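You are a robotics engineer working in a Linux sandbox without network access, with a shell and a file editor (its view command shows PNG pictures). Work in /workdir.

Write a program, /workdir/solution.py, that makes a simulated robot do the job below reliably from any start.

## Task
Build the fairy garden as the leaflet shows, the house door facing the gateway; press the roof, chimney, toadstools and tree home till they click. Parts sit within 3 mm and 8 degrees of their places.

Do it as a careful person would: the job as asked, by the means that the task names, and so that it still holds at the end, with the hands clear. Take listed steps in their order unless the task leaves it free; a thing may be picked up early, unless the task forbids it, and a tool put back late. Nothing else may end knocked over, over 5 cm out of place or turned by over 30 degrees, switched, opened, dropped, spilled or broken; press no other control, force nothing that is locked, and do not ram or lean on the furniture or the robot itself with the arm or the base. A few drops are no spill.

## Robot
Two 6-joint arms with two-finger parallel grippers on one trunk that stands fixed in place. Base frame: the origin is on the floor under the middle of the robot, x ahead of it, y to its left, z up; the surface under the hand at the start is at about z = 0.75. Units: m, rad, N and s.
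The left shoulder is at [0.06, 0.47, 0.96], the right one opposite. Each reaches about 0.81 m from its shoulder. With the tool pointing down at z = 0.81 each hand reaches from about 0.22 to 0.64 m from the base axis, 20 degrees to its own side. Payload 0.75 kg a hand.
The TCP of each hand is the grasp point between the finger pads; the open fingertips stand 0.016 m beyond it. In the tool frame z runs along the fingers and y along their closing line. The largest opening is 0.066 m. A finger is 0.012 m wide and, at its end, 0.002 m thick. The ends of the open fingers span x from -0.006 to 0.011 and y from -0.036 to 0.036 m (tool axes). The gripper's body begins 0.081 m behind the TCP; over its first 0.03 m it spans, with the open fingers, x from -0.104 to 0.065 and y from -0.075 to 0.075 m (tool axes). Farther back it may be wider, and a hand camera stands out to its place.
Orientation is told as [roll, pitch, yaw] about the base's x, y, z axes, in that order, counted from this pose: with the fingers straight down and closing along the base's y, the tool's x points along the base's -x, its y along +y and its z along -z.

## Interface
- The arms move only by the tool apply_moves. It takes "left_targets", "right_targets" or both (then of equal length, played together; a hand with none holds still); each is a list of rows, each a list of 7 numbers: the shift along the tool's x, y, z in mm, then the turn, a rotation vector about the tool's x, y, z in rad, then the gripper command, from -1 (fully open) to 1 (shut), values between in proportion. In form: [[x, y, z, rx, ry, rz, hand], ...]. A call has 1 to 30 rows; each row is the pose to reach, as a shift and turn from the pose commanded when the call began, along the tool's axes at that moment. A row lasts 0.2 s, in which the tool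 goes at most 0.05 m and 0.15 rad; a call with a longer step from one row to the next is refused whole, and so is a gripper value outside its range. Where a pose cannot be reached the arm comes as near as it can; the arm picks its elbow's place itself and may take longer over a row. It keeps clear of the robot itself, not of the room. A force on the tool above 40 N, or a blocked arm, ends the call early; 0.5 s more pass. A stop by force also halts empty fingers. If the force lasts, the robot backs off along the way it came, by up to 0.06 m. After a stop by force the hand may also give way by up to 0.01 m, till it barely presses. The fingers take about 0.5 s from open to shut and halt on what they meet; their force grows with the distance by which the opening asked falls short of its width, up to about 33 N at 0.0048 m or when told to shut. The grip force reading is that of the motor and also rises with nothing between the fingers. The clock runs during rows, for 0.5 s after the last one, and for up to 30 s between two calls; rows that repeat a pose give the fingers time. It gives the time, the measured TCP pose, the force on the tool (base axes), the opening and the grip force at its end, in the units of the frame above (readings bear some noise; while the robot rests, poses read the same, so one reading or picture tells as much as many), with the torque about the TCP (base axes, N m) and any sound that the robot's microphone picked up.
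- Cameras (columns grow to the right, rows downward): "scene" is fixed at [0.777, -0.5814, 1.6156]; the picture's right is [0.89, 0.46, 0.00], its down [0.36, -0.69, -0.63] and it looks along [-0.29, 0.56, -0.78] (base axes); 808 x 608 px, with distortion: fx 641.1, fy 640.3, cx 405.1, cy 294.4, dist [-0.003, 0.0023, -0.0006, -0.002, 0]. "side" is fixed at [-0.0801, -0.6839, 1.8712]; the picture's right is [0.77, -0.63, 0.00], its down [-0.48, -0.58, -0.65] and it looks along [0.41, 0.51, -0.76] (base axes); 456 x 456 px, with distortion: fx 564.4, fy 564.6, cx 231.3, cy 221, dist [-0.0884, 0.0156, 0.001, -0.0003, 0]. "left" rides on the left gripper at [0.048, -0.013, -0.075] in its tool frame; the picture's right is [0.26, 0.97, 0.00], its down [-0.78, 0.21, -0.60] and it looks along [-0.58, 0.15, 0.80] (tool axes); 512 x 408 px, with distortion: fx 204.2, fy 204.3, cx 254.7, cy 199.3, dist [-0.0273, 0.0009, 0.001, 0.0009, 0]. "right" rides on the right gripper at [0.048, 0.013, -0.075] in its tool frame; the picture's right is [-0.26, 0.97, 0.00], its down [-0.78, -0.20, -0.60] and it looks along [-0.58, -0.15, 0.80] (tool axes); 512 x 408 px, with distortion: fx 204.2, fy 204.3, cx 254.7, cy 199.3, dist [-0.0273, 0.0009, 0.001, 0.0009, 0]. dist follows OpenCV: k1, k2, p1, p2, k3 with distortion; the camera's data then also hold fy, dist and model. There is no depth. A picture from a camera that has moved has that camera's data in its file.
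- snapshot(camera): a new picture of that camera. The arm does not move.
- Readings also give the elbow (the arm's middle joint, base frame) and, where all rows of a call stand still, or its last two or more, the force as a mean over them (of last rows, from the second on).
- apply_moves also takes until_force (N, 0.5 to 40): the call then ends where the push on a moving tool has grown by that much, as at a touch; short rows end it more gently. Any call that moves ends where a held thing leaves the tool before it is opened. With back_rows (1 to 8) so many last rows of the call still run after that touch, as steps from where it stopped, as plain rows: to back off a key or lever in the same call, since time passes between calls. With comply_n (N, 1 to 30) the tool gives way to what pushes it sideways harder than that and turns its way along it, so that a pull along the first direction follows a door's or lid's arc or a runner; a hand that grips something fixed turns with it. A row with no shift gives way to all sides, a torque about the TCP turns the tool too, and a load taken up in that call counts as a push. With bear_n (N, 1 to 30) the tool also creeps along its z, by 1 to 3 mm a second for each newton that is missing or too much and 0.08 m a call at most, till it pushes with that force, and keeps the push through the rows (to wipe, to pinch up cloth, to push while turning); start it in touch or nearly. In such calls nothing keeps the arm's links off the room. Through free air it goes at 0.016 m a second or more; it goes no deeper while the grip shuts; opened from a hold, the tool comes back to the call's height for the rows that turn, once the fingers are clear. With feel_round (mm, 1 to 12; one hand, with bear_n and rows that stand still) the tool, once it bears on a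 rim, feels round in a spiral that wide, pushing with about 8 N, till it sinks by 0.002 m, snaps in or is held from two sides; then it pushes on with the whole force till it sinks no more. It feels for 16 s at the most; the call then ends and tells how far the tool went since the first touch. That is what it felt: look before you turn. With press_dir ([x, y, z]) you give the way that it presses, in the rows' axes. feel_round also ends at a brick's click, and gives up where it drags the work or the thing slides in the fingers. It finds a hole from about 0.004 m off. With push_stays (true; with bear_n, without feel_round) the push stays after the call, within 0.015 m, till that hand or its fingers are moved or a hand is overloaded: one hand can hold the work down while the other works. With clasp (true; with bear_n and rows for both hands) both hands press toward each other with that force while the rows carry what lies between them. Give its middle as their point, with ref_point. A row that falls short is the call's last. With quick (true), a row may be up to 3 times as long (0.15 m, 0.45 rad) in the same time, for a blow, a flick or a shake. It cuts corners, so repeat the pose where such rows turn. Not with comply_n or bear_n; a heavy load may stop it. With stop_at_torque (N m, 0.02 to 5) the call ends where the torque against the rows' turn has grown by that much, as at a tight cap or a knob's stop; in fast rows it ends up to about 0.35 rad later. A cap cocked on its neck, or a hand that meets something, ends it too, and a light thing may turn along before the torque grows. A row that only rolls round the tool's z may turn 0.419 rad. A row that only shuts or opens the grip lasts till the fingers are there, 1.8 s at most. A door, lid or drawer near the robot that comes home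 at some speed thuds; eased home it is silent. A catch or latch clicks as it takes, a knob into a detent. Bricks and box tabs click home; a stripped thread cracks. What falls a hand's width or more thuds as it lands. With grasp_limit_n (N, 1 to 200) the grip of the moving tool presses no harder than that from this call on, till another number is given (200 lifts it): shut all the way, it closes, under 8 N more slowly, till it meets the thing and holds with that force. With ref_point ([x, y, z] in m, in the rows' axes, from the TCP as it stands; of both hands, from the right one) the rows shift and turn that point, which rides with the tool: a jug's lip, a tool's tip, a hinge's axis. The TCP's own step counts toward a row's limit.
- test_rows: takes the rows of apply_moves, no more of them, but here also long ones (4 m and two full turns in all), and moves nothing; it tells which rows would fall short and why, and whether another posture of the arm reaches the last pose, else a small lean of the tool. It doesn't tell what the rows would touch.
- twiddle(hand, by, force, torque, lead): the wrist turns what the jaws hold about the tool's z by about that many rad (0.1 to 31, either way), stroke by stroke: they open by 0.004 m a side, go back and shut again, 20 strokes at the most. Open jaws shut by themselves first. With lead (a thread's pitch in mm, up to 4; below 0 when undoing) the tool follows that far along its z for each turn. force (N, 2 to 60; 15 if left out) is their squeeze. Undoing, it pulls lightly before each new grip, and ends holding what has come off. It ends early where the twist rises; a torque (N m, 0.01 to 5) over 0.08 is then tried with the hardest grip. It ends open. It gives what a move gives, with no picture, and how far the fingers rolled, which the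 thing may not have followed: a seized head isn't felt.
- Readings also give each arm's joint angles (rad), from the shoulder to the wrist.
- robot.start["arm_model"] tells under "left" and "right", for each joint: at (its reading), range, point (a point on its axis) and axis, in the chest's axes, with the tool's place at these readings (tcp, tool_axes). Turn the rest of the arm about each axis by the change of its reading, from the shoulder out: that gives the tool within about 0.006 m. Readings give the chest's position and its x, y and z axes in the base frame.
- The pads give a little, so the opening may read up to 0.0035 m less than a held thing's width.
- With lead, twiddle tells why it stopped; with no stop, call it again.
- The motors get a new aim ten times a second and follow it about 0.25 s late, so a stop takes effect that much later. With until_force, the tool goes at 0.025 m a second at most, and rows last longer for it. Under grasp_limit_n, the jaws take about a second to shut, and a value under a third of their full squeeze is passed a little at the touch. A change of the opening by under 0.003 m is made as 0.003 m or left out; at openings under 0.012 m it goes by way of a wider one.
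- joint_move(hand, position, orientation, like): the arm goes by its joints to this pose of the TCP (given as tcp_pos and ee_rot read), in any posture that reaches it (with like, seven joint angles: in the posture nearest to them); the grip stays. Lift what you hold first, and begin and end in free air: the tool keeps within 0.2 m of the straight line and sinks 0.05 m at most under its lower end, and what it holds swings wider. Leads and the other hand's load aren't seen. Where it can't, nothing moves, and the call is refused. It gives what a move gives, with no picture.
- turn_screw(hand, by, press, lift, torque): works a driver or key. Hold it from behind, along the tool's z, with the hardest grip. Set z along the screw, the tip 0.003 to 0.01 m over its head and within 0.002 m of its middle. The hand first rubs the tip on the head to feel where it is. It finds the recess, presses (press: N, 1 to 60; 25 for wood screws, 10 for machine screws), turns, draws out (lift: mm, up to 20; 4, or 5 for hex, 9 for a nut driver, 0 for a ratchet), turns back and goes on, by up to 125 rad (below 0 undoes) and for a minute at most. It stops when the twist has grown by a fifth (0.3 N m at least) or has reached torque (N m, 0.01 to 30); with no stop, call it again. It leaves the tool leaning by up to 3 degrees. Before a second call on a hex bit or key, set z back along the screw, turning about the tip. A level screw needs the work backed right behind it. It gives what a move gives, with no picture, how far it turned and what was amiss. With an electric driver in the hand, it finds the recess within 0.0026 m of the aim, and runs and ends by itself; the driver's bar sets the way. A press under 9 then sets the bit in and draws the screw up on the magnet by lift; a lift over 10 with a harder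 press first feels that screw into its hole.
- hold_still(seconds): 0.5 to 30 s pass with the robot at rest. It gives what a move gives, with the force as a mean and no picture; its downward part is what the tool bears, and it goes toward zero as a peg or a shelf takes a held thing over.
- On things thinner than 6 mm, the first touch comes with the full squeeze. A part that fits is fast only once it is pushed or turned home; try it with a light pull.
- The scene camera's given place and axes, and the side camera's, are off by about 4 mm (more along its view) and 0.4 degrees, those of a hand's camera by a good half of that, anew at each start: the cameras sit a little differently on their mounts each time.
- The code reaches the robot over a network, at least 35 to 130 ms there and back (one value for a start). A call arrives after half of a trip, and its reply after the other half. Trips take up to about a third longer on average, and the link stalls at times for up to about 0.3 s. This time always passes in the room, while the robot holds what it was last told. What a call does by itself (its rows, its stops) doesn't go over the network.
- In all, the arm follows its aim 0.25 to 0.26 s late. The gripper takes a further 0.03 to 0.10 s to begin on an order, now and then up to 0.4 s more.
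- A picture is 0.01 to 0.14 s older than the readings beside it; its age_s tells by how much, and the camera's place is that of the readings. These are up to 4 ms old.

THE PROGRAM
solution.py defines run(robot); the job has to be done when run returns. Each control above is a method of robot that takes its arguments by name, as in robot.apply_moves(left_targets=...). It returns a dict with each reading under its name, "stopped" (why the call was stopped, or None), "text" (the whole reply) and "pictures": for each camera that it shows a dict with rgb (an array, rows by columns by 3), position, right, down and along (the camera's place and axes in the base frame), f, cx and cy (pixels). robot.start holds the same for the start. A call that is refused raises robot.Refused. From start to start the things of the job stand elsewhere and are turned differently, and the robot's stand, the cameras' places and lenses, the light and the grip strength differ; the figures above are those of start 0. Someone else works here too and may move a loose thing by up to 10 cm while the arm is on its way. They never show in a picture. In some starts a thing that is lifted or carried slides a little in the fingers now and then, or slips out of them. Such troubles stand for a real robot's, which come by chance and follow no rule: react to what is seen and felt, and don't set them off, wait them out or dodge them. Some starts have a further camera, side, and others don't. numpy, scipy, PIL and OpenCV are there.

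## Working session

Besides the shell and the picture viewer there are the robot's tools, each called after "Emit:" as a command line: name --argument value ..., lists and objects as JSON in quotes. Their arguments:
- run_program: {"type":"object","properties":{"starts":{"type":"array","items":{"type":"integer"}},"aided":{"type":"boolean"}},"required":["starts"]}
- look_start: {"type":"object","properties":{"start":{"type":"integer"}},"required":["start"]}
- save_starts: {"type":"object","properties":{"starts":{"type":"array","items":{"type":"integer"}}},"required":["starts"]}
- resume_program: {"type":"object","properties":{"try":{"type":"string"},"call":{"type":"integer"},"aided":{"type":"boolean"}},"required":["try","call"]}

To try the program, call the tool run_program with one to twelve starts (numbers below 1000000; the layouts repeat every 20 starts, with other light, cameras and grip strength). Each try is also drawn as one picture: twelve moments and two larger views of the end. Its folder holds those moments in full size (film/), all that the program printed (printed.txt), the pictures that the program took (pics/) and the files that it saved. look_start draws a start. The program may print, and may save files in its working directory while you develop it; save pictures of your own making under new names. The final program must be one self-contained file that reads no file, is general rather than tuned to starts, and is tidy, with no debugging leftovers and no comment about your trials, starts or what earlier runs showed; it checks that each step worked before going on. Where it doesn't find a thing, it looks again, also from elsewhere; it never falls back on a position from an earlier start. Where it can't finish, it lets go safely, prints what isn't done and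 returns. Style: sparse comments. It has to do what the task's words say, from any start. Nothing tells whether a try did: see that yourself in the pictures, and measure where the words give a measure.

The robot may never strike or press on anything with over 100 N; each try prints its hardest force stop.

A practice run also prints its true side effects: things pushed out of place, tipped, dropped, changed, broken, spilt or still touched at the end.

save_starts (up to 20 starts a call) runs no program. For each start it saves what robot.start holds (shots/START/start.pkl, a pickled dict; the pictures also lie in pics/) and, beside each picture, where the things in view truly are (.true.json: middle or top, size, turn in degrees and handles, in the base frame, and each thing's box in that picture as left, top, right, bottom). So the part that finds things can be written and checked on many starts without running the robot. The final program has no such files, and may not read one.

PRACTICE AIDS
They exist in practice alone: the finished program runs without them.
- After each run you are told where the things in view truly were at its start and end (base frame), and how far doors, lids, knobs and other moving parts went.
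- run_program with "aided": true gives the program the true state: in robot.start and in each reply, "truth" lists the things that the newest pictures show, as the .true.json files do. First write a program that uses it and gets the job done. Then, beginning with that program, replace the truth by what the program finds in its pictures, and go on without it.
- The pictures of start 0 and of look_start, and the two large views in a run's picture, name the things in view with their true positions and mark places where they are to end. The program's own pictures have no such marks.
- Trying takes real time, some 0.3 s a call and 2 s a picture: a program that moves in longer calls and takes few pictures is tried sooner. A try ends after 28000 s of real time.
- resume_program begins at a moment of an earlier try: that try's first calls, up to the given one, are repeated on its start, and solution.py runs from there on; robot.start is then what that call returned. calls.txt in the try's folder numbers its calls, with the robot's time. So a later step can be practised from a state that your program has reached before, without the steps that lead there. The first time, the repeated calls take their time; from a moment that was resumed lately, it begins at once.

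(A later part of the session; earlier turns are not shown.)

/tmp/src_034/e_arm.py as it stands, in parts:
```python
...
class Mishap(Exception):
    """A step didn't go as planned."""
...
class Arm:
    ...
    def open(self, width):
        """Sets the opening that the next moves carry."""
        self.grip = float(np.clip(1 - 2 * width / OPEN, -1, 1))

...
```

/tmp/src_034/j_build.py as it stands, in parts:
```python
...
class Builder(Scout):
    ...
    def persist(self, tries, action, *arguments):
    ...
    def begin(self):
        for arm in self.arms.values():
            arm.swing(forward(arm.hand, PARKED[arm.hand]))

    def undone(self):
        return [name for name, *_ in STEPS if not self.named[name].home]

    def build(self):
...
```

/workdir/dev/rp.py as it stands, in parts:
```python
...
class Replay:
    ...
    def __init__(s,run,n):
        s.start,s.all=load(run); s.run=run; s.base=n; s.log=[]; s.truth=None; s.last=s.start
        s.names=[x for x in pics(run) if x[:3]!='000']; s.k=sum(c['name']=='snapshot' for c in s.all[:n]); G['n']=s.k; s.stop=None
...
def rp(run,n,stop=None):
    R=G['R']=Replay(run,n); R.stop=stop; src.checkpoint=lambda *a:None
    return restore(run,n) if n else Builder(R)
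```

```bash
cd /workdir; cat dev/job.py dev/drops.py dev/full.py solution.py; cat dev/t8.py dev/ed.py; cat runs/034_start111/dev.txt | tail -40; cat runs/034_start111/calls.txt | tail -25
```

```text
from rec import *
import src,traceback,copy,resource
G={'n':0,'fits':[],'views':{},'R':None,'f':None}
def fmt(a):
    if isinstance(a,np.ndarray): return '['+' '.join(f'{v:.1f}' for v in a.ravel())+']'
    return f'{a:.2f}' if isinstance(a,(float,np.floating)) else str(a).replace('np.float64','').replace('np.float32','')
def log(*a):
    R=G['R']
    print(f"{R.base+len(R.log):4d} p{G['n']:<3d}" if R else '',*map(fmt,a),file=G['f'] or sys.stdout,flush=True)
def looked(view): G['n']+=1; view.number=G['n']
def fitted(thing,views,start,fit):
    G['fits'].append((thing.name,[(getattr(v,'number',0),v.pose.copy()) for v in views],start.copy(),fit.pose,fit.score,fit.count,fit.surprise))
def report(B,part):
    R=G['R']
    if not R or not R.truth: return ''
    s=[t for t in R.truth if t['name']=='garden saucer']; c=[t for t in R.truth if t['name']==TRUE.get(part.name,'fence panel' if 'fence' in part.name else None)]
    if not s or not c: return ''
    mine=place(inverse(B.saucer.pose),part.middle)[0]; S=tpose(s[0])
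    t=min(c,key=lambda t:norm(place(inverse(S),np.array(t['centre']))[0]-mine))
    return f"| true-est {fmt((place(inverse(S),np.array(t['centre']))[0]-mine)*1000)} yaw {(t['yaw']-s[0]['yaw']+180)%360-180:.0f} tilt {t['tilt']} z {(t['foot_top_z'][0]-TABLE)*1000:.1f}"
class P(pickle.Pickler):
    def persistent_id(s,o):
        if o is G['R']: return 'R'
        return NAMES.get(id(o))
class U(pickle.Unpickler):
    def persistent_load(s,k): return G['R'] if k=='R' else eval(k,vars(src))
NAMES={}
for k,v in vars(src).items():
    if isinstance(v,(Kind,Shape)): NAMES[id(v)]=k
    if isinstance(v,Kind): NAMES[id(v.shape)]=k+'.shape'
def checkpoint(B,name):
    R=G['R']; n=R.base+len(R.log); log('=====',name,'clock',R.last.get('clock'),'cpu',round(time.process_time())); P(open(f'state_{n}.pkl','wb')).dump(B)
def restore(run,n):
    B=U(open(f'/workdir/runs/{run}/state_{n}.pkl','rb')).load()
    for k,v in dict(lost=False,upset=False,moored=B.saucer.middle).items(): B.__dict__.setdefault(k,v)
    B.__dict__.setdefault('overview',[])
    for t in B.things:
        for k,v in dict(askew=False,ends=0.0,pressed=0,last=None,missed=False,checked=t.name in B.__dict__.get('done',()),clicks=any(s[0]==t.name and s[-1] for s in STEPS)).items(): t.__dict__.setdefault(k,v)
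    for a in B.arms.values(): a.__dict__.setdefault('clicks',0)
    for v in B.overview: v.__dict__.setdefault('blind',np.zeros(v.image.shape[:2],bool))
    return B
for k in ('log','looked','fitted','report','checkpoint'): setattr(src,k,globals()[k])
class Rec2(Rec):
    def __getattr__(s,name):
        def call(**k):
            if name!='snapshot' and s.last.get('clock',0)>G.get('cap',2100): raise TimeoutError('cap')
            r=getattr(s.r,name)(**k)
            if 'clock' in r: s.last=strip(r)
            s.learn(r); s.log.append(dict(name=name,k=k,r=strip(r)))
            if r.get('stopped'): log('STOP',r['stopped'])
            for key in r:
                if key not in s.keys and not any(w in key for w in ('truth','joints allow','taken','mean force','stopped in','stops so far')): log('   #',key,r[key])
            return r
        return call
def judge(T):
    """differences of the true end state from the plan"""
    if not T: return ''
    S=tpose([t for t in T if t['name']=='garden saucer'][0]); yaw=np.degrees(heading(S[:3,0])); bad=[]; P={'saucer':np.eye(4)}
    H=[.779,.779,.779,.798,.837,.861,.799,.79,.83,.811,.79,.817,.79,.79,.79,.808]
    for (n,k,b,seat,*_),h in zip(STEPS,H):
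        P[n]=P[b]@seat; c=[t for t in T if t['name']==TRUE.get(n,'fence panel' if 'fence' in n else None)]
        if not c: bad.append(n+'?') if n!='tree' else 0; continue
        d=lambda t:place(inverse(S),np.array(t['centre']))[0][:2]-P[n][:2,3]
        t=min(c,key=lambda t:norm(d(t))); dy=(t['yaw']-yaw+180)%360-180
        if norm(d(t))>(0.0065 if 'three' in n else 0.003) or abs(t['centre'][2]-h)>0.0015 or t['tilt']>4 or n=='house' and not 2<=dy<=8 or n=='gateway' and abs(dy)>8: bad.append(f"{n} {(d(t)/MM).round()} dz {(t['centre'][2]-h)/MM:.0f} tilt {t['tilt']} yaw {dy:.0f}")
    return 'OK' if not bad else 'BAD '+'; '.join(bad)
def main(robot,body,resume=None):
    cv2.setNumThreads(1); R=G['R']=Rec2(robot); G['f']=open('dev.txt','w')
    try:
        if resume:
            R.base=resume[1]; B=restore(*resume)
            for a in B.arms.values(): a.note(robot.start)
        else: B=Builder(R)
        body(B)
    except Exception: log('CRASH',traceback.format_exc()); print(traceback.format_exc()[-300:])
    finally:
        try: R.snapshot(camera='scene'); log('JUDGE',judge(R.truth),'| undone',B.undone())
        except Exception: log('nojudge',traceback.format_exc()[-200:])
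        log('END clock',R.last.get('clock'),'cpu',round(time.process_time()),'MB',resource.getrusage(0).ru_maxrss//1024); R.dump(); pickle.dump(G['fits'],open('fits.pkl','wb'))
from job import *
def step(B,name,tries=4):
    st=[s for s in STEPS if s[0]==name][0]; checkpoint(B,name); return B.persist(tries,B.install,B.named[name],B.named[st[2]],st[3],st[4]*MM)
def topple(B,name,tilt):
    """lays the part down in a bad way, as a drop might"""
    p=B.named[name]; checkpoint(B,'topple '+name); B.mind_saucer()
    poses=list(B.spots(p,B.room(p),resting(p.shape,tipped(tilt))))
    if p.kind in (FENCE,GATEWAY):
        st=[s for s in STEPS if s[0]==name][0]; B.take(p,B.saucer.pose@st[3]); a=p.base
        pose=frame(about(X,0.5)@p.pose[:3,:3],poses[0][:3,3]+0.04*Z); B.travel(a,solve(a.hand,pose@inverse(p.seat)))
        a.fingers(OPEN); p.lose(); B.upset=True; return
    goal=poses[0]
    for _ in range(3):
        B.take(p,goal)
        if p.base: break
    B.put(p,poses); p.lose(); B.upset=True
def scenario(B,k):
    B.begin(); B.persist(5,B.mind_saucer)
    if k==0:
        step(B,'fence 1'); B.persist(1,topple,B,'fence 2',90); step(B,'fence 2'); B.persist(1,topple,B,'gateway',90); step(B,'gateway')
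    if k==1:
        step(B,'tall stalk'); B.persist(1,topple,B,'red cap',180); step(B,'red cap'); step(B,'flower pot')
    if k==2:
        step(B,'house'); B.persist(1,topple,B,'roof',135); step(B,'roof')
    B.end()
def chancy(B,chance,seed):
    """opens the fingers at a random point of some carries"""
    rng=np.random.default_rng(seed); old=Arm.follow
    def follow(self,path,**k):
        if B.held(self) and len(path)>=5 and not k and rng.random()<chance:
            n=rng.integers(2,len(path)); old(self,path[:n],learn=0); w=self.width; self.fingers(w+0.012); self.fingers(0)
            log('DROP',B.held(self)[0].name,self.pose[:3,3]/MM); raise Slip('dropped on purpose')
        return old(self,path,**k)
    Arm.follow=follow
import os; os.environ['OMP_NUM_THREADS']=os.environ['OPENBLAS_NUM_THREADS']='1'
import sys; sys.path.insert(0,'/workdir/dev')
from job import *
def run(robot): main(robot,lambda B:(B.begin(),B.build(),B.end()))
import os; os.environ['OMP_NUM_THREADS']=os.environ['OPENBLAS_NUM_THREADS']='1'
import sys; sys.path.insert(0,'/workdir/dev')
from drops import *
def run(robot):
    seed=int(abs(robot.start['left_tcp_pos'][0])*1e4+robot.start['pictures']['left']['f']*100)
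    main(robot,lambda B:(chancy(B,0.12,seed),B.begin(),B.build(),B.end()))
import sys,pickle,glob,numpy as np
run,a,b=sys.argv[1],int(sys.argv[2]),int(sys.argv[3])
L=pickle.load(open(glob.glob(f'/workdir/runs/{run}/*log*.pkl')[0],'rb'))
L=L[1]
for i,c in enumerate(L[a:b],a):
    k,r=c['k'],c['r']
    for h in ('left','right'):
        if h+'_targets' in k:
            t=np.array(k[h+'_targets']); print(i,h,len(t),np.round(t[-1,:3],1),'cmd %.1f'%((1-t[-1,6])*33),'w %.1f'%(r[h+'_width']*1000),'gf',r[h+'_grasp_force'],'t',r['clock'],(r['stopped'] or '')[:50])
def sub(f,a,b,n=1):
    f='/workdir/src/'+[g for g in __import__('os').listdir('/workdir/src') if g[0]==f][0] if len(f)==1 else f
    s=open(f).read(); assert s.count(a)==n,(f,a,s.count(a)); open(f,'w').write(s.replace(a,b))
def between(f,a,b,new):
    import os
    f='/workdir/src/'+[g for g in os.listdir('/workdir/src') if g[0]==f][0]
    s=open(f).read(); assert s.count(a)==1,(a,s.count(a)); i=s.index(a); j=s.index(b,i) if b else len(s); open(f,'w').write(s[:i]+new+s[j:])
  36 p16  rack 0.75
  36 p16  leaflet 0.66
  36 p16  found roof 1.80 [698.7 -317.4 750.7] 1.16 0.65
  36 p16  found red cap 1.91 [489.2 -123.6 749.9] 0.08 1.84
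  36 p16  found square stone 1.56 [541.3 -266.7 750.1] 0.14 0.91
  36 p16  found three-sided stone 1.47 [362.8 -182.4 750.0] 3.00 0.73
  36 p16  found flower pot 1.87 [433.2 -106.3 749.6] 0.33 1.04
  36 p16  found tree 1.34 [773.2 426.2 755.0] 79.69 1.31
  36 p16  found house 1.38 [718.0 -205.0 748.9] 0.52
  36 p16  found round stone 1.58 [477.4 -387.0 749.6] 1.11 0.98
  36 p16  found block 1.76 [686.2 -121.9 751.0] 1.14 1.69
  36 p16  found orange cap 1.44 [595.0 -152.5 750.1] 0.15
  36 p16  found chimney 1.30 [527.4 220.8 755.0] 83.89 0.78
  36 p16  found tall stalk 1.33 [427.0 298.1 757.1] 90.24 1.32
  36 p16  found short stalk 1.14 [421.6 171.6 757.4] 90.59
  36 p16  bay [584.1 68.5 750.0] [345.0 50.0 750.0] 5.94 ['short stalk']
  39 p17  study short stalk 0.77/2 0.41/287 0.20/119
  41 p18  study short stalk 1.20/1 0.28/296 0.14/60
  41 p18    ends 0.15 0.73 0.58
  41 p18  direct short stalk left 1.19 left 0.0 0.0 right 3.2 0.0
  41 p18    via left 1.24 0.03 [383.0 406.9 757.4]
  43 p19    aim 0.63 [1.4 0.4 2.4]
  54 p19  pick short stalk left tilt 4.83 off [0.6 -1.2 -0.8 3.8 9.0 3.8] width 13.50 14.80
  61 p19  put short stalk [-1.0 0.6 -0.2 0.5 2.2 6.9] [-3.6 2.8 12.8]
  64 p19  MISHAP out of reach
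  69 p19  bay [584.1 68.5 750.0] [345.0 50.0 750.0] 4.44 []
  69 p19  MISHAP out of reach
  71 p19  bay [584.1 68.5 750.0] [345.0 50.0 750.0] 4.44 []
  71 p19  MISHAP out of reach
  73 p19  bay [584.1 68.5 750.0] [345.0 50.0 750.0] 4.44 []
  73 p19  MISHAP out of reach
  75 p19  bay [584.1 68.5 750.0] [345.0 50.0 750.0] 4.44 []
  75 p19  MISHAP out of reach
  78 p19  JUDGE BAD round stone [479. -96.] dz -21 tilt 0 yaw 116; square stone [355.  -1.] dz -21 tilt 0 yaw -54; three-sided stone [ 252. -148.] dz -21 tilt 0 yaw 22; house [290.  80.] dz -21 tilt 0 yaw -80; roof [401.  63.] dz -69 tilt 0 yaw 46; chimney [-133. -130.] dz -105 tilt 84 yaw -18; tall stalk [-283. -256.] dz -42 tilt 90 yaw 60; short stalk [-399. -237.] dz -33 tilt 90 yaw 115; red cap [ 149. -160.] dz -70 tilt 0 yaw -85; orange cap [131. -16.] dz -52 tilt 0 yaw 57; flower pot [ 133. -122.] dz -21 tilt 0 yaw 177; fence 1 [-411.   34.] dz -10 tilt 0 yaw -3; fence 2 [-440.   27.] dz -10 tilt 0 yaw -3; fence 3 [-268.   27.] dz -10 tilt 0 yaw -3; gateway [-341.  146.] dz -10 tilt 0 yaw -3 | undone ['round stone', 'square stone', 'three-sided stone', 'house', 'roof', 'chimney', 'tall stalk', 'short stalk', 'red cap', 'orange cap', 'flower pot', 'tree', 'fence 1', 'fence 2', 'fence 3', 'gateway']
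  78 p19  END clock 142.50 cpu 38 MB 322
54 112.4 s apply_moves
55 114.1 s apply_moves
56 118.3 s apply_moves
57 119.9 s apply_moves
58 120.8 s apply_moves
59 121.5 s apply_moves
60 122.3 s apply_moves
61 123.0 s apply_moves
62 124.0 s apply_moves
63 125.0 s apply_moves
64 126.9 s apply_moves
65 127.9 s apply_moves
66 128.7 s apply_moves
67 130.5 s apply_moves
68 131.4 s apply_moves
69 134.2 s apply_moves
70 135.3 s apply_moves
71 136.4 s apply_moves
72 137.4 s apply_moves
73 138.4 s apply_moves
74 139.5 s apply_moves
75 140.4 s apply_moves
76 141.5 s apply_moves
77 142.5 s apply_moves
78 142.6 s snapshot
```

```bash
cd /workdir; ls runs/034_start111 runs/034_start117 | head -40; sed -n '/^ 7[0-9][0-9] /p' runs/034_start117/dev.txt | head -60 | cut -c1-200; echo; sed -n '/^ 99[0-9] \|^100[0-9] \|^101[0-9] /p' runs/034_start114/dev.txt | cut -c1-200; echo; sed -n '/^ 1[23][0-9] /p' runs/034_start118/dev.txt | cut -c1-250
```

```text
runs/034_start111:
calls.txt
dev.txt
extra.pkl
film
film.png
fits.pkl
log.pkl
pics
printed.txt
solution.py

runs/034_start117:
calls.txt
dev.txt
extra.pkl
film
film.png
fits.pkl
log.pkl
pics
printed.txt
solution.py
state_1000.pkl
state_1038.pkl
state_1076.pkl
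state_1115.pkl
state_1154.pkl
state_128.pkl
state_170.pkl
state_209.pkl
state_246.pkl
state_291.pkl
state_332.pkl
state_500.pkl
state_739.pkl
state_844.pkl
state_882.pkl
state_920.pkl
state_958.pkl
 701 p140 study tall stalk 1.19/1 1.19/1 0.61/497
 701 p140   ends 0.43 0.72 0.60
 701 p140 direct tall stalk left 2.39 left 0.0 0.1 right inf 0.0
 703 p141   aim 0.77 [-0.6 -0.4 -0.1]
 713 p141 pick tall stalk left tilt 29.51 off [-0.8 -0.9 -2.6 -6.9 7.2 2.7] width 13.30 14.80
 718 p143   in hand 0.83 [0.5 0.2 -1.2 1.4 4.4 -2.2] [0.0 0.0 0.0]
 726 p145   in hand 0.81 [0.1 0.8 -1.3 0.8 6.6 -1.8] [0.0 0.0 0.0]
 728 p145   at [0.0 0.0] [-0.0 0.3 0.9 -6.0 7.4 14.2] | true-est [0.9 0.3 0.8] yaw 15 tilt 1 z 31.0
 731 p145   in [0.1 0.1 1.8 -8.4 7.6 12.1] [-0.7 3.7 1.8]
 732 p145   press 8 1.01 [-0.3 3.6 12.5] 0
 733 p145   press 11 1.08 [1.2 3.1 15.2] 0
 734 p145    # left hand out of reach, approached as far as the arm can row 2 (row 2: the arm would meet the robot's body; short by 0.007 m and 0.017 rad)
 734 p145    # heard snap
 734 p145   press 14 1.67 [1.3 -0.7 13.1] 1
 739 p147   left True 0.76 [-0.2 0.3 -0.1 2.4 1.7 3.5] | true-est [0.7 -0.1 0.3] yaw 16 tilt 0 z 22.0
 739 p147 ===== short stalk clock 1062.80 cpu 109
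 740 p147   risk left 2.91 23 False
 742 p148 study short stalk 1.30/1 0.46/220 0.28/124
 742 p148   ends 0.16 0.74 0.59
 742 p148 direct short stalk left inf left 47.3 0.0 right inf 0.0
 742 p148   wedged left 39.14 [-4.0 3.4 -1.8 -140.0 74.8 135.3] 0.01 0.03
 742 p148   via left 0 39.14 [570.0 138.2 757.4]
 742 p148 rake left 4.23 [-0.0 -1.0 0.0] [0.0 0.4 7.1]
 745 p149   aim 0.79 [0.6 0.9 -0.1]
 753 p149 MISHAP out of reach
 760 p150 study short stalk 1.25/4 0.50/194 0.37/123
 760 p150   ends 0.29 0.70 0.57
 760 p150 direct short stalk left inf left 46.5 0.0 right inf 0.0
 760 p150   wedged left 5.20 [4.4 5.4 -1.8 98.5 -86.9 104.8] 0.01 0.03
 760 p150   via left 0 5.20 [570.0 138.2 757.4]
 763 p151   aim 0.77 [1.6 0.5 -2.0]
 774 p151 pick short stalk left tilt 29.61 off [6.9 4.3 -1.8 106.6 -82.0 102.7] width 13.30 14.80
 781 p151 put short stalk [-0.0 0.3 -0.4 1.0 -6.1 -3.7] [-4.1 0.6 12.8]
 786 p152 study short stalk 0.78/2 0.73/485 0.25/121
 788 p153 study short stalk 1.00/1 0.38/467 0.19/431
 790 p154 study short stalk 1.03/2 0.59/251 0.53/337
 792 p155 study short stalk 0.97/2 0.61/458
 792 p155 rummage short stalk 0.89 [330.4 300.1 759.0] 90.32 0.58 [297.5 -99.1 781.0] 87.72 0.37 [232.6 -182.0 779.1] 39.27
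 792 p155   ends 0.35 0.59 0.53
 792 p155 direct short stalk left 1.38 left 0.1 0.0 right inf 0.0
 794 p156   aim 0.64 [1.1 0.8 0.4]

 994 p205 pick gateway left tilt 4.11 off [-0.1 -0.9 2.2 4.4 -5.9 0.9] width 56.80 57.80
 998 p206   regain 0.39 1.82 1.27 1.82 1.74 [13.4 -0.1 24.1 26.5 724.1 -10.7]
 998 p206   risk right 208.66 18 False
1000 p207   meet 0.87 129 [5.6 10.4 -5.4 20.2 73.0 65.1]
1001 p207 MISHAP out of reach
1006 p207   risk left 66.50 20 False
1014 p207 put gateway [2.2 -0.9 1.4 1.6 -7.7 5.0] [-4.6 2.4 5.3]
1019 p208 study gateway 1.53/2 0.88/52 0.45/205
1019 p208 direct gateway left inf left 0.8 0.0 right inf 0.0
1019 p208   via left inf inf None
1019 p208   passing left inf None
1019 p208 rake left 1.05 [-0.9 0.5 0.0] [9.4 -5.4 -0.1]

 130 p25  rim left 0.03 7.00 [-0.5 0.5 1.2 7.3 3.1 -6.1]
 131 p25     # left hand out of reach, approached as far as the arm can row 13 (row 13: the arm would meet the robot's body; short by 0.01 m and 0.0 rad)
 134 p25  MISHAP a move fell short
```

```bash
cd /workdir; cat dev/t10.py; cat dev/rec.py; cat src/d_kit.py
```

```text
from job import *
G['R']=None
def clean(B):
    return B
import glob
run='032_start86'
def state(name):
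    for l in open(f'/workdir/runs/{run}/dev.txt'):
        if f'===== {name} ' in l: return int(l[:4])
for name,tilts in [('fence 2',[90]),('gateway',[90]),('red cap',[180]),('orange cap',[180]),('roof',[135]),('house',[100,180]),('flower pot',[72,180]),('round stone',[90])]:
  for tilt in tilts:
    for xy,yaw in (((0.3,0.25),0.5),((0.45,-0.2),2.5)):
        G['R']=object(); B=restore(run,state(name)); G['R']=None
        p=B.named[name]; p.settle(frame(about(Z,yaw),[*xy,TABLE])@resting(p.shape,tipped(tilt)))
        st=[s for s in STEPS if s[0]==name][0]; t=time.process_time(); src.log=lambda *a:None
        m=B.plan(p,B.named[st[2]].pose@st[3]); o=''
        if m.meeting:
            P,k=m.meeting; o=f"at {P[:3,3]} q {solve(m.hand,P@m.grasp)} {solve(k.hand,P@k.grasp)} angle {np.degrees(np.arccos(m.grasp[:3,2]@k.grasp[:3,2])):.0f} w {m.width/MM:.0f}/{k.width/MM:.0f}"
        print(name,tilt,m.hand,f'{m.cost:.1f}','spot' if m.spots else '',o,f'{time.process_time()-t:.1f}s')
from src import *
import src
def strip(r):
    r=dict(r); r['pictures']={c:{k:v for k,v in p.items() if k!='rgb'} for c,p in r.get('pictures',{}).items()}; return r
class Rec:
    def __init__(s,robot): s.r=robot; s.start=robot.start; s.log=[]; s.last=robot.start; s.tag=''; s.extra={}; s.Refused=robot.Refused; s.truth=robot.start.get('truth'); s.known={}; s.base=0; s.keys=set(robot.start); s.learn(robot.start)
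    def learn(s,r):
        if r.get('truth'):
            s.truth=r['truth']
    def __getattr__(s,name):
        def call(**k):
            r=getattr(s.r,name)(**k)
            if 'clock' in r: s.last=strip(r)
            s.learn(r)
            s.log.append(dict(name=name,k=k,r=strip(r),last=s.last,tag=s.tag))
            if r.get('stopped'): print(s.base+len(s.log),'STOP',r['stopped'])
            for key in r:
                if key not in s.keys and not any(w in key for w in ('truth','joints allow','taken','mean force','stopped in')): print('   #',s.base+len(s.log),key,r[key])
            return r
        return call
    def dump(s): pickle.dump((s.start,s.log),open('log.pkl','wb')); pickle.dump(s.extra,open('extra.pkl','wb'))
def okq(q): return (q[...,2]>0.45)&(q[...,2]<2.6)&(q[...,1]<1.2)&(q[...,4]>0.3)&(q[...,4]<2.1)&(np.abs(q[...,3])<2.0)&(np.abs(q[...,5])<2.8)
def look_pose(arm,point,dist,az,tilt,lean=0.25):
    M=pointing(np.zeros(3),az,tilt); ray=np.array([-np.sin(lean),0,np.cos(lean)])
    return shifted(M,point-place(M,arm.mount[:3,3]+ray*dist)[...,0,:])
def snap(R,arm):
    p=R.snapshot(camera=arm.hand)['pictures'][arm.hand]; q=solve(arm.hand,camera_pose(p)@inverse(arm.mount)); v=View(p,arm.camera(q),arm.screens()[:2]); v.q=q; return v
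def home(h): return pointing([0.3,0.36 if h=='left' else -0.36,0.98],-0.4 if h=='left' else 0.4,0.1)
def calib(R,arms,S,hands=HANDS,sg=None,views=((0.3,0,0.3,0.2),(0.26,0.9,0.5,0.2),(0.26,-0.9,0.5,0.2),(0.22,-0.4,0.3,0.45),(0.22,0.5,0.3,0.45),(0.32,0,0.55,0.3))):
    sg=sg or []; ep=len(S)-1
    for h in hands:
        a=arms[h]; a.bias=np.zeros(6); n=0; c=S[-1][:3,3]+[0,0,0.03]; az0=heading(c-SHOULDER[h])
        for d,az,tilt,lean in views:
            for extra in np.arange(0,0.6,0.05):
                M=look_pose(a,c+unit((SHOULDER[h]-c)*[1,1,0])*extra*0.2,d,az0+az,tilt+extra*0.3,lean)
                if okq(solve(h,M)) and M[2,3]>0.86: break
            else: continue
            a.swing(M); v=snap(R,a); f=seek(SAUCER,S[-1],camera_spread(v,S[-1],*((0.008,0.05) if n==0 else (0.004,0.015))),[v])
            if f.score>0.6 and f.count>60: n+=1; sg.append((h,v.q,ep,inverse(f.pose)@v.pose,sighting_weight(v,f))); S,r=calibrate(arms,sg,S)
        a.go(shifted(a.pose,[0,0,0.02])); a.swing(home(h)); print(h,n,a.flaws*1000)
    return S,sg
def tru(R,name): return [t for t in R.truth if t['name']==name][0]
def tpose(t,z=TABLE): return frame(about(Z,np.radians(t['yaw'])),[*t['centre'][:2],z])
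TRUE={'round stone':'round stepping stone','square stone':'square stepping stone','three-sided stone':'three-sided stepping stone','house':'pot house','roof':'house roof','chimney':'chimney','tall stalk':'tall stalk','short stalk':'short stalk','red cap':'red toadstool cap','orange cap':'orange toadstool cap','flower pot':'little flower pot','gateway':'garden gateway','fence':'fence panel'}
SHEET=[]
def watch_seek(R):
    old=src.seek
    def seek(shape,start,basis,views,others=(),**k):
        f=old(shape,start,basis,views,others,**k)
        for v in views[:3]:
            if shape is not SAUCER or 1: SHEET.append(overlay(v,[(shape,f.pose)],270,text=f'{R.base+len(R.log)} {R.tag} {f.score:.2f} n{f.count} s{f.surprise:.1f}',others=others))
        return f
    src.seek=seek
def sheet(name):
    if SHEET: cv2.imwrite(name+'.jpg',grid(SHEET,6)[...,::-1],[1,90]); SHEET.clear()


# ---------------------------------------------------------------- the gripper (mm, tool axes)

TIP, PAD, OPEN = 15 * MM, 2.5 * MM, 66 * MM
# sections of a finger, with y counted from its pad
FINGER_CUTS = [((-3, 8.5), (0.3, 2), 15), ((-9.5, 13), (1.8, 14.5), -10), ((-21, 26), (3.6, 26), -48), ((-22, 26), (4, 29), -72)]
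BODY_BOXES = [((-30, 28), (-75, 75), (-102, -72)), ((28, 63), (-24, 24), (-100, -72)), ((-116, -60), (-25, 25), (-137, -93)),
              ((-60, -30), (-20, 20), (-135, -108)), ((-32, 32), (-32, 32), (-215, -100))]
FINGER = Shape([np.vstack([box(xs, ys, [z]) for xs, ys, z in FINGER_CUTS])], plain=False, extra=[np.zeros((0, 17))])
BODY = Shape([box(*sides) for sides in BODY_BOXES])
PLATE = Shape([box((-200, 180), (-650, 650), (750, 830))]), np.eye(4)


def gripper_points():
    """Points over the gripper, the body's with some slack, and which way each moves as the fingers open."""
    finger = np.vstack([slab(*FINGER_CUTS[k:k + 2], step) for k, step in enumerate((7, 14, 22))])
    roomy = [np.add(sides, (-3, 3)) for sides in BODY_BOXES]
    body = np.vstack([slab((xs, ys, zs[0]), (xs, ys, zs[1]), 22) for xs, ys, zs in roomy])
    sides = np.repeat([0.5, -0.5, 0], [len(finger), len(finger), len(body)])
    return np.vstack([finger, finger * (1, -1, 1), body]) * MM, np.outer(sides, Y)


SKIN, SKIN_SIDE = gripper_points()


def skin(opening):
    return SKIN + SKIN_SIDE * np.asarray(opening)[..., None, None]


# ---------------------------------------------------------------- the kit (mm; the saucer's frame is on the table)

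LAWN, CHAMFER = 30, 1.5
PEG_HOLES = {"tall stalk": (42, 70), "short stalk": (82, 32), "tree": (-86, 12)}
SOCKETS = {"house": polygon(32.6, 32, (-25, 58)), "round stone": polygon(12.6, 20, (-25, 2)),
           "square stone": polygon(16.45, 4, (-22, -34), np.pi / 4), "flower pot": polygon(11.75, 20, (45, -27)),
           "three-sided stone": polygon(17.7, 3, (0, -66), np.pi / 2)}
FENCE_PLACES = [frame(about(Z, a + np.pi / 2), about(Z, a) @ X * 101 * MM) for a in np.radians([-48, -13, -138])]
GATE_PLACE = frame(pos=(2 * MM, -97 * MM, 0))


def hole_marks(centre, radius, top):
    return np.vstack([marks(polygon(radius, 12, centre), top - CHAMFER, DARK, -1, 1),
                      marks(polygon(radius + CHAMFER, 12, centre), top, DARK, 1, -1)])


def saucer_shape():
    posts = [place(pose, np.outer((-half, half), X * MM))[:, :2] / MM
             for pose, half in [*product(FENCE_PLACES, [18]), (GATE_PLACE, 25)]]
    rim = [box((120, 126), (-17, 17), [35]) @ rot for rot in about(Z, np.arange(24) * np.pi / 12)]
    return Shape([lathe((104, 0), (126, 24), (126, LAWN - 2))], plain=False, solids=[lathe((125, LAWN)), *rim], extra=[
        *(hole_marks(centre, 3.8, LAWN) for centre in PEG_HOLES.values()),
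        *(hole_marks(centre, 2.85, LAWN) for centre in np.vstack(posts)),
        *(marks(outline, LAWN - CHAMFER, DARK, -1, -0.3) for outline in SOCKETS.values()),
        marks(polygon(120, 96), LAWN, GREEN, -1, 0), marks(polygon(119.6, 96), 34.4, GREEN, 1, 0)])


def house_wall(degrees, z):
    """Points on the house's wall, counted round from the door, and the wall's normals."""
    out = about(Z, np.radians(degrees)) @ -Y
    return out * np.interp(z, (14.7, 52), (27.8, 19.8))[:, None] + np.outer(z, Z), out + 0.2 * Z


def house_shape():
    door = np.array([(-19, 15), (19, 15), (19, 37), (16, 40), (8, 41), (-8, 41), (-16, 40), (-19, 37)])
    windows = [polygon(1, 10) * (13.5, 5.5) + (side * 62.5, 34) for side in (-1, 1)]
    return Shape([lathe((32, 0), (32, 11.5), (31, 14.6), sides=32), lathe((27.8, 14.6), (19.8, 52), (18.8, 54), sides=32)],
                 [marks(polygon(3.55, 14), 54, DARK), painted(*house_wall(*door.T))[1:],
                  *(painted(*house_wall(*window.T)) for window in windows)])


def peg(radius, length, centre=(0, 0)):
    return lathe((radius - 0.9, 0), (radius, 1.3), (radius, length), sides=12, centre=centre)


def stalk_shape(top):
    return Shape([peg(3.4, 8.5), lathe((7.4, 8.5), (7.4, top)), lathe((2.4, top), (2.4, top + 4.5), (1.6, top + 5.7), sides=12)])


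def fence_shape():
    pickets = [np.vstack([box((x - 3.9, x + 3.9), (-2.25, 2.25), (7.5, 32.5)), box([x], (-2.25, 2.25), [36.3])])
               for x in (-20.4, -6.8, 6.8, 20.4)]
    return Shape([*pickets, *(box((-24.8, 24.8), (-2.9, 2.9), zs) for zs in ((7.5, 12), (25.5, 27.5))),
                  peg(2.4, 7.5, (-18, 0)), peg(2.4, 7.5, (18, 0))])


def gateway_shape():
    return Shape([box((-33.7, 33.7), (-3.9, 3.9), (58.8, 72)), peg(2.4, 8.3, (-25, 0)), peg(2.4, 8.3, (25, 0)),
                  *(box((x - 3.9, x + 3.9), (-3.5, 3.5), (8.3, 58.8)) for x in (-25, 25))])


def pinch(height, width, bites, yaw=0.0, side=0.0, tilts=range(-180, 180, 5)):
    """Grasps that close level across an upright part: tool pose, width, bite."""
    centre = frame(about(Z, np.radians(yaw)), np.array([0, side, height]) * MM)
    return [(centre @ pointing(np.zeros(3), 0, np.radians(tilt)) @ frame(pos=(-PAD, 0, bite * MM - TIP)), width * MM, bite)
            for tilt, bite in product(tilts, bites)]


def outstretched(height, width):
    """Grasps by the very tips, for a part at the end of the arm's reach."""
    return [(tool, width, bite - 20) for tool, width, bite in pinch(height, width, (-4, -1), tilts=(-55, -50, -45, 45, 50, 55))]


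def lengthwise(length, bite):
    return [(frame(about(X, side * np.pi / 2), Z * length * MM / 2) @ tool, width, bite - 20)
            for side in (-1, 1) for tool, width, _ in pinch(0, length, [bite], tilts=[0])]


def round_about(height, width, bite):
    """Grasps from all sides of a ball."""
    return [(frame(about(X, np.radians(slope)), Z * height * MM) @ tool, width * MM, bite - 20)
            for slope in (-50, -35, 0, 35, 50) for tool, _, _ in pinch(0, width, [bite], tilts=range(0, 360, 15))]


def tipped(tilt, spin=0):
    return about(X, np.radians(tilt)) @ about(Z, np.radians(spin))


def resting(shape, rot):
    return frame(rot, -np.r_[(rot @ shape.middle)[:2], (shape.corners @ rot[2]).min()])


# colours as seen beside the table: log brightness, log red to green, log blue to green
GREY, BLUE, ROSE, CREAM, WHITE = (0.01, -0.1, 0.18), (-0.01, -0.3, 0.36), (0.1, 0.14, 0.21), (0.2, -0.06, 0.06), (0.03, -0.14, 0.24)
RED, ORANGE, BRICK, BROWN, WOOD = (-0.5, 0.73, 0.08), (-0.15, 0.2, -0.33), (-0.35, 0.39, -0.42), (-0.7, 0.25, -0.15), (-0.15, 0.17, -0.3)
GLOSSY_WOOD, BEIGE, GRASS = (0, 0.11, -0.16), (-0.2, 0.02, -0.18), (-0.4, -0.4, -0.39)
PINK, TEAL, YELLOW, LEAF = (-0.3, 0.4, 0.5), (-0.9, -0.6, 0.3), (-0.3, 0.1, -0.8), (-0.9, -0.25, -0.3)


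class Kind:
    """A sort of part. Its grasps repeat turns times round its axis; if even, those turns leave it the same."""

    def __init__(self, shape, colours, rests, grasps=(), turns=24, even=True):
        self.shape, self.colours, self.even = shape, np.array(colours), even
        self.rests = [resting(shape, tipped(*np.atleast_1d(rest))) for rest in rests]
        self.turns = frame(about(Z, np.arange(turns) * 2 * np.pi / turns))
        self.round, self.offered = even and turns > 4, grasps
        self.steady = rests[0] == 0 and np.ptp(shape.corners[shape.corners[:, 2] == 0, 0]) > 0.015

    def period(self, pose):
        """The turn about the vertical after which the part looks the same; 0 if it always does."""
        if abs(pose[2, 2]) < 0.99 or not self.even:
            return 2 * np.pi
        return 0 if self.round else 2 * np.pi / len(self.turns)

    @cached_property
    def postures(self):
        """Ways in which the part may lie when it leans on something."""
        spins = [0] if self.round else np.arange(0, 360 / len(self.turns) if self.even else 180, 45)
        return [resting(self.shape, tipped(tilt, spin)) for tilt, spin in product(range(0, 181, 18), spins)]

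    @cached_property
    def grasps(self):
        """Tool poses (turn, variant), widths, and costs; none that would press another spot of the part."""
        def fits(tool, width, _):
            points = place(tool, skin(width + 4 * MM))
            return np.all(self.shape.depth(points[norm(points - self.shape.middle) < self.shape.radius]) < 0)

        tools, widths, bites = map(np.array, zip(*(grasp for grasp in self.offered if fits(*grasp))))
        return self.turns[:, None] @ tools, widths, 0.08 * (bites.max() - bites)


def stone(outline, colour, spin, grasps, turns):
    shape = Shape([np.vstack([level(outline, 0), level(outline, 16), level(outline * 0.92, 17)])])
    return Kind(shape, [colour], [0, (90, spin)], grasps, turns)


def rack_shape(*standing):
    holes = [marks(polygon(radius, 12, (x, -45)), 20, DARK) for x, radius in ((-95, 2.9), (-45, 3.8), (5, 3.8), (75, 3.8))]
    return Shape([box((-115, 115), (-85, 85), (0, 20)), *(piece / MM for piece in standing)], holes)


SAUCER = saucer_shape()
ROUND_STONE = stone(polygon(12, 24), GREY, 0, pinch(13, 24, (2, 4)) + outstretched(10, 24), 24)
SQUARE_STONE = stone(polygon(15.5, 4, phase=np.pi / 4), BLUE, 0, pinch(13, 22, (2, 4)) + outstretched(11, 22), 4)
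THREE_STONE = stone(polygon(16.4, 3, phase=np.pi / 2), ROSE, 0,
                    pinch(13, 24.6, (2, 4), 0, 4.1) + pinch(13, 24.6, (2, 4), 180, 4.1), 3)
HOUSE = Kind(house_shape(), [CREAM, WHITE, TEAL, BEIGE], [0], pinch(40, 46, (6,)), 36, even=False)
ROOF = Kind(Shape([peg(3.4, 7), lathe((28.7, 7), (29, 15.6), (8, 36.7), sides=28)], [marks(polygon(3, 12), 36.7, DARK)]),
            [RED], [0, 15], pinch(11.5, 58, (4, 6)))
CHIMNEY = Kind(Shape([peg(2.4, 7.8), lathe((5.9, 7.8), (5.9, 21.7)), lathe((7.4, 21.7), (7.4, 26.7))]),
               [BRICK], [84, 180], pinch(24, 14.8, (3, 5)) + lengthwise(26.7, 4))
TALL_STALK, SHORT_STALK = (
    Kind(stalk_shape(top), [CREAM], [90], pinch(top - 8, 14.8, (3, 5)) + pinch(top * 0.6, 14.8, (3, 5)) + lengthwise(top + 5.7, 4.5))
    for top in (48.8, 30.8))
STALKS = TALL_STALK, SHORT_STALK
RED_CAP = Kind(Shape([lathe((19.8, 0), (20, 7), (17, 13.2), (10.7, 17.6), (3, 20), sides=24)]),
               [RED], [0, 180], pinch(4, 40, (2, 3)) + outstretched(4, 40))
ORANGE_CAP = Kind(Shape([lathe((14.8, 0), (14.8, 6.8), (12.3, 11), (8.1, 14.8), (2.3, 16.2))]),
                  [ORANGE], [0, 180], pinch(4, 29.6, (2, 3)) + outstretched(4, 29.6))
POT = Kind(Shape([lathe((9.2, 0), (14.5, 20.8)), lathe((16, 20.8), (15.6, 27.2))]),
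           [TEAL, YELLOW, LEAF], [0, 72], pinch(24, 32, (5, 8)) + outstretched(22, 32))
TREE = Kind(Shape([peg(3.4, 8.5), lathe((6.4, 8.5), (5.7, 57)),
                   lathe(*((18.8 * np.sin(a), 73.2 - 18.2 * np.cos(a)) for a in np.linspace(0.3, np.pi - 0.3, 7)), sides=14)]),
            [PINK, BROWN], [80, 94], [grasp for height in (24, 32, 40) for grasp in pinch(height, 12, (4, 6))]
            + round_about(73.2, 37.6, 3))
FENCE = Kind(fence_shape(), [WHITE], [90], pinch(27, 5.6, (5, 8)) + pinch(22, 48.6, (-2.5, 0, 2), 90), 2)
GATEWAY = Kind(gateway_shape(), [BROWN], [90, -90],
               pinch(65, 7.8, (5, 8)) + pinch(36, 57.8, (-2, 0, 2.5), 90), 2, even=False)
BLOCK = Kind(Shape([box((-20, 20), (-20, 20), (0, 16))], [marks(polygon(3.8, 12), 16, DARK)]), [WOOD], [0], turns=4)
# under the roof, the block's corners reach as far out as the roof's rim
PEDESTAL = Shape([box((-20, 20), (-20, 20), (0, 16))], solids=[box((-24.5, 24.5), (-24.5, 24.5), [24])])
LEAFLET = Shape([np.vstack([box((0, 135), (-210, 210), [0]), box([135], (-210, 210), [265])])],
                solids=[box((x, 200), (-215, 215), [2 * x + 40]) for x in range(-5, 135, 15)])
# where the fences and the gateway stand in the rack
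RACKED = {name: frame(about(Z, -np.pi / 2), np.array([x, 40, 12]) * MM)
          for name, x in (("fence 1", -85), ("fence 2", -40), ("fence 3", 5), ("gateway", 50))}
RACK = rack_shape()


def seat(x, y, z, yaw=0.0):
    return frame(about(Z, yaw), np.array([x, y, z]) * MM)


def socket(name, yaw=0.0):
    return seat(*SOCKETS[name].mean(0), LAWN - 9, yaw)


# the leaflet's steps: name, kind, what it sits on, its place there, how deep it goes in (mm), whether it clicks
STEPS = [("round stone", ROUND_STONE, "saucer", socket("round stone"), 9, False),
         ("square stone", SQUARE_STONE, "saucer", socket("square stone"), 9, False),
         ("three-sided stone", THREE_STONE, "saucer", socket("three-sided stone"), 9, False),
         ("house", HOUSE, "saucer", socket("house", np.radians(5)), 9, False),
         ("roof", ROOF, "house", seat(0, 0, 47), 7, True),
         ("chimney", CHIMNEY, "roof", seat(0, 0, 29), 7.8, True),
         ("tall stalk", TALL_STALK, "saucer", seat(*PEG_HOLES["tall stalk"], LAWN - 8.5), 8.5, True),
         ("short stalk", SHORT_STALK, "saucer", seat(*PEG_HOLES["short stalk"], LAWN - 8.5), 8.5, True),
         ("red cap", RED_CAP, "tall stalk", seat(0, 0, 48.8), 5.7, True),
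         ("orange cap", ORANGE_CAP, "short stalk", seat(0, 0, 30.8), 5.7, True),
         ("flower pot", POT, "saucer", socket("flower pot"), 9, False),
         ("tree", TREE, "saucer", seat(*PEG_HOLES["tree"], LAWN - 8.5), 8.5, True),
         *((f"fence {k + 1}", FENCE, "saucer", spot @ seat(0, 0, LAWN - 7.5), 7.5, False) for k, spot in enumerate(FENCE_PLACES)),
         ("gateway", GATEWAY, "saucer", GATE_PLACE @ seat(0, 0, LAWN - 8.3), 8.3, False)]
```

```bash
cd /workdir; cat dev/replay.py; cat dev/rp.py; ls runs/034_start111/pics | head; diff -r src /tmp/src_034 && echo same
```

```text
# feeds the recorded survey pictures to the survey code
from job import *
def fake(run):
    s,lg=load(run); names=[n for n in pics(run) if n[4:] in HANDS and n[:3]!='000']
    class R:
        start=s; Refused=Exception
        def snapshot(self,camera):
            p=picture(run,names.pop(0)); a=B.arms[camera]; a.q=solve(camera,camera_pose(p)@inverse(a.mount)); o=B.other(a); o.q=PARKED[o.hand]; return {'pictures':{camera:p}}
    B=Builder(R())
    B.park=lambda a:None
    for a in B.arms.values(): a.swing=lambda *k:None; a.q=PARKED[a.hand]
    return B
if __name__=='__main__':
    t=time.time(); B=fake(sys.argv[1]); B.survey(); print(time.time()-t)
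    for name,kind,base,seat,*_ in STEPS:
        if base=='saucer':
            t=time.time(); B.saucer.settle(frame(B.saucer.pose[:3,:3],BAY))
            try: B.plan(B.named[name],B.saucer.pose@seat)
            except Mishap as m: print(m)
            print('    t',round(time.time()-t,1))
# offline replay from a checkpoint with the recorded replies: rp(run,n) -> Builder
from job import *
class Replay:
    class Refused(Exception): pass
    def __init__(s,run,n):
        s.start,s.all=load(run); s.run=run; s.base=n; s.log=[]; s.truth=None; s.last=s.start
        s.names=[x for x in pics(run) if x[:3]!='000']; s.k=sum(c['name']=='snapshot' for c in s.all[:n]); G['n']=s.k; s.stop=None
    def __getattr__(s,name):
        def call(**k):
            i=s.base+len(s.log); c=s.all[i]
            if c['name']!=name or i==s.stop: raise StopIteration(f'diverged at {i}: {name} vs {c["name"]}')
            s.log.append(c); r=dict(c['r']); s.truth=r.get('truth') or s.truth
            if name=='snapshot': r['pictures']={k['camera']:picture(s.run,s.names[s.k])}; s.k+=1
            return r
        return call
def rp(run,n,stop=None):
    R=G['R']=Replay(run,n); R.stop=stop; src.checkpoint=lambda *a:None
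    return restore(run,n) if n else Builder(R)
000_left.json
000_left.png
000_right.json
000_right.png
000_scene.json
000_scene.png
000_side.json
000_side.png
005_left.json
005_left.png
same
```

```bash
cd /workdir; export OMP_NUM_THREADS=1; cat > dev/t11.py <<'E'
# replay a run from a checkpoint, printing where each Mishap is raised
from rp import *
import traceback
run,n,stop=sys.argv[1],int(sys.argv[2]),int(sys.argv[3])
B=rp(run,n,stop)
old=Mishap.__init__
def init(s,*a):
    print('RAISE',a,[f'{f.name}:{f.lineno}' for f in traceback.extract_stack()[-7:-1]]); Exception.__init__(s,*a)
Mishap.__init__=init
try:
    if n==0: B.begin(); B.build()
    else:
        B.moored=B.moored; name=[l for l in open(f'/workdir/runs/{run}/dev.txt') if l.startswith(f'{n:4d} ') and '=====' in l][-1].split('===== ')[1].split(' clock')[0]
        k=[s[0] for s in STEPS].index(name) if name!='review' else None
        if k is None: B.persist(3,B.review)
        else:
            for name,_,base,seat,depth,_ in STEPS[k:]:
                if name in B.undone() and base not in B.undone(): B.persist(4,B.install,B.named[name],B.named[base],seat,depth*MM)
except StopIteration as e: print(e)
E
cd dev; time python t11.py 034_start111 0 72 2>&1 | tail -12; time python t11.py 034_start117 739 756 2>&1 | tail -8
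```

```text
  43 p19    aim 0.63 [1.4 0.4 2.4]
  54 p19  pick short stalk left tilt 4.83 off [0.6 -1.2 -0.8 3.8 9.0 3.8] width 13.50 14.80
  61 p19  put short stalk [-1.0 0.6 -0.2 0.5 2.2 6.9] [-3.6 2.8 12.8]
RAISE ('out of reach',) ['build:499', 'persist:483', 'mind_saucer:236', 'fetch_saucer:258', 'drag:273', 'hover:105']
  64 p19  MISHAP out of reach
  69 p19  bay [584.1 68.5 750.0] [345.0 50.0 750.0] 4.44 []
RAISE ('out of reach',) ['build:499', 'persist:483', 'mind_saucer:236', 'fetch_saucer:258', 'drag:273', 'hover:105']
  69 p19  MISHAP out of reach
  71 p19  bay [584.1 68.5 750.0] [345.0 50.0 750.0] 4.44 []
RAISE ('out of reach',) ['build:499', 'persist:483', 'mind_saucer:236', 'fetch_saucer:258', 'drag:273', 'hover:105']
  71 p19  MISHAP out of reach
diverged at 72: apply_moves vs apply_moves
 742 p148 direct short stalk left inf left 47.3 0.0 right inf 0.0
 742 p148   wedged left 39.14 [-4.0 3.4 -1.8 -140.0 74.8 135.3] 0.01 0.03
 742 p148   via left 0 39.14 [570.0 138.2 757.4]
 742 p148 rake left 4.23 [-0.0 -1.0 0.0] [0.0 0.4 7.1]
 745 p149   aim 0.79 [0.6 0.9 -0.1]
RAISE ('out of reach',) ['persist:483', 'install:435', 'take:84', 'rake:144', 'go:126', 'follow:97']
 753 p149 MISHAP out of reach
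diverged at 756: apply_moves vs apply_moves
real	0m47.223s
user	0m42.721s
sys	0m0.610s

real	0m4.266s
user	0m3.840s
sys	0m0.322s
```

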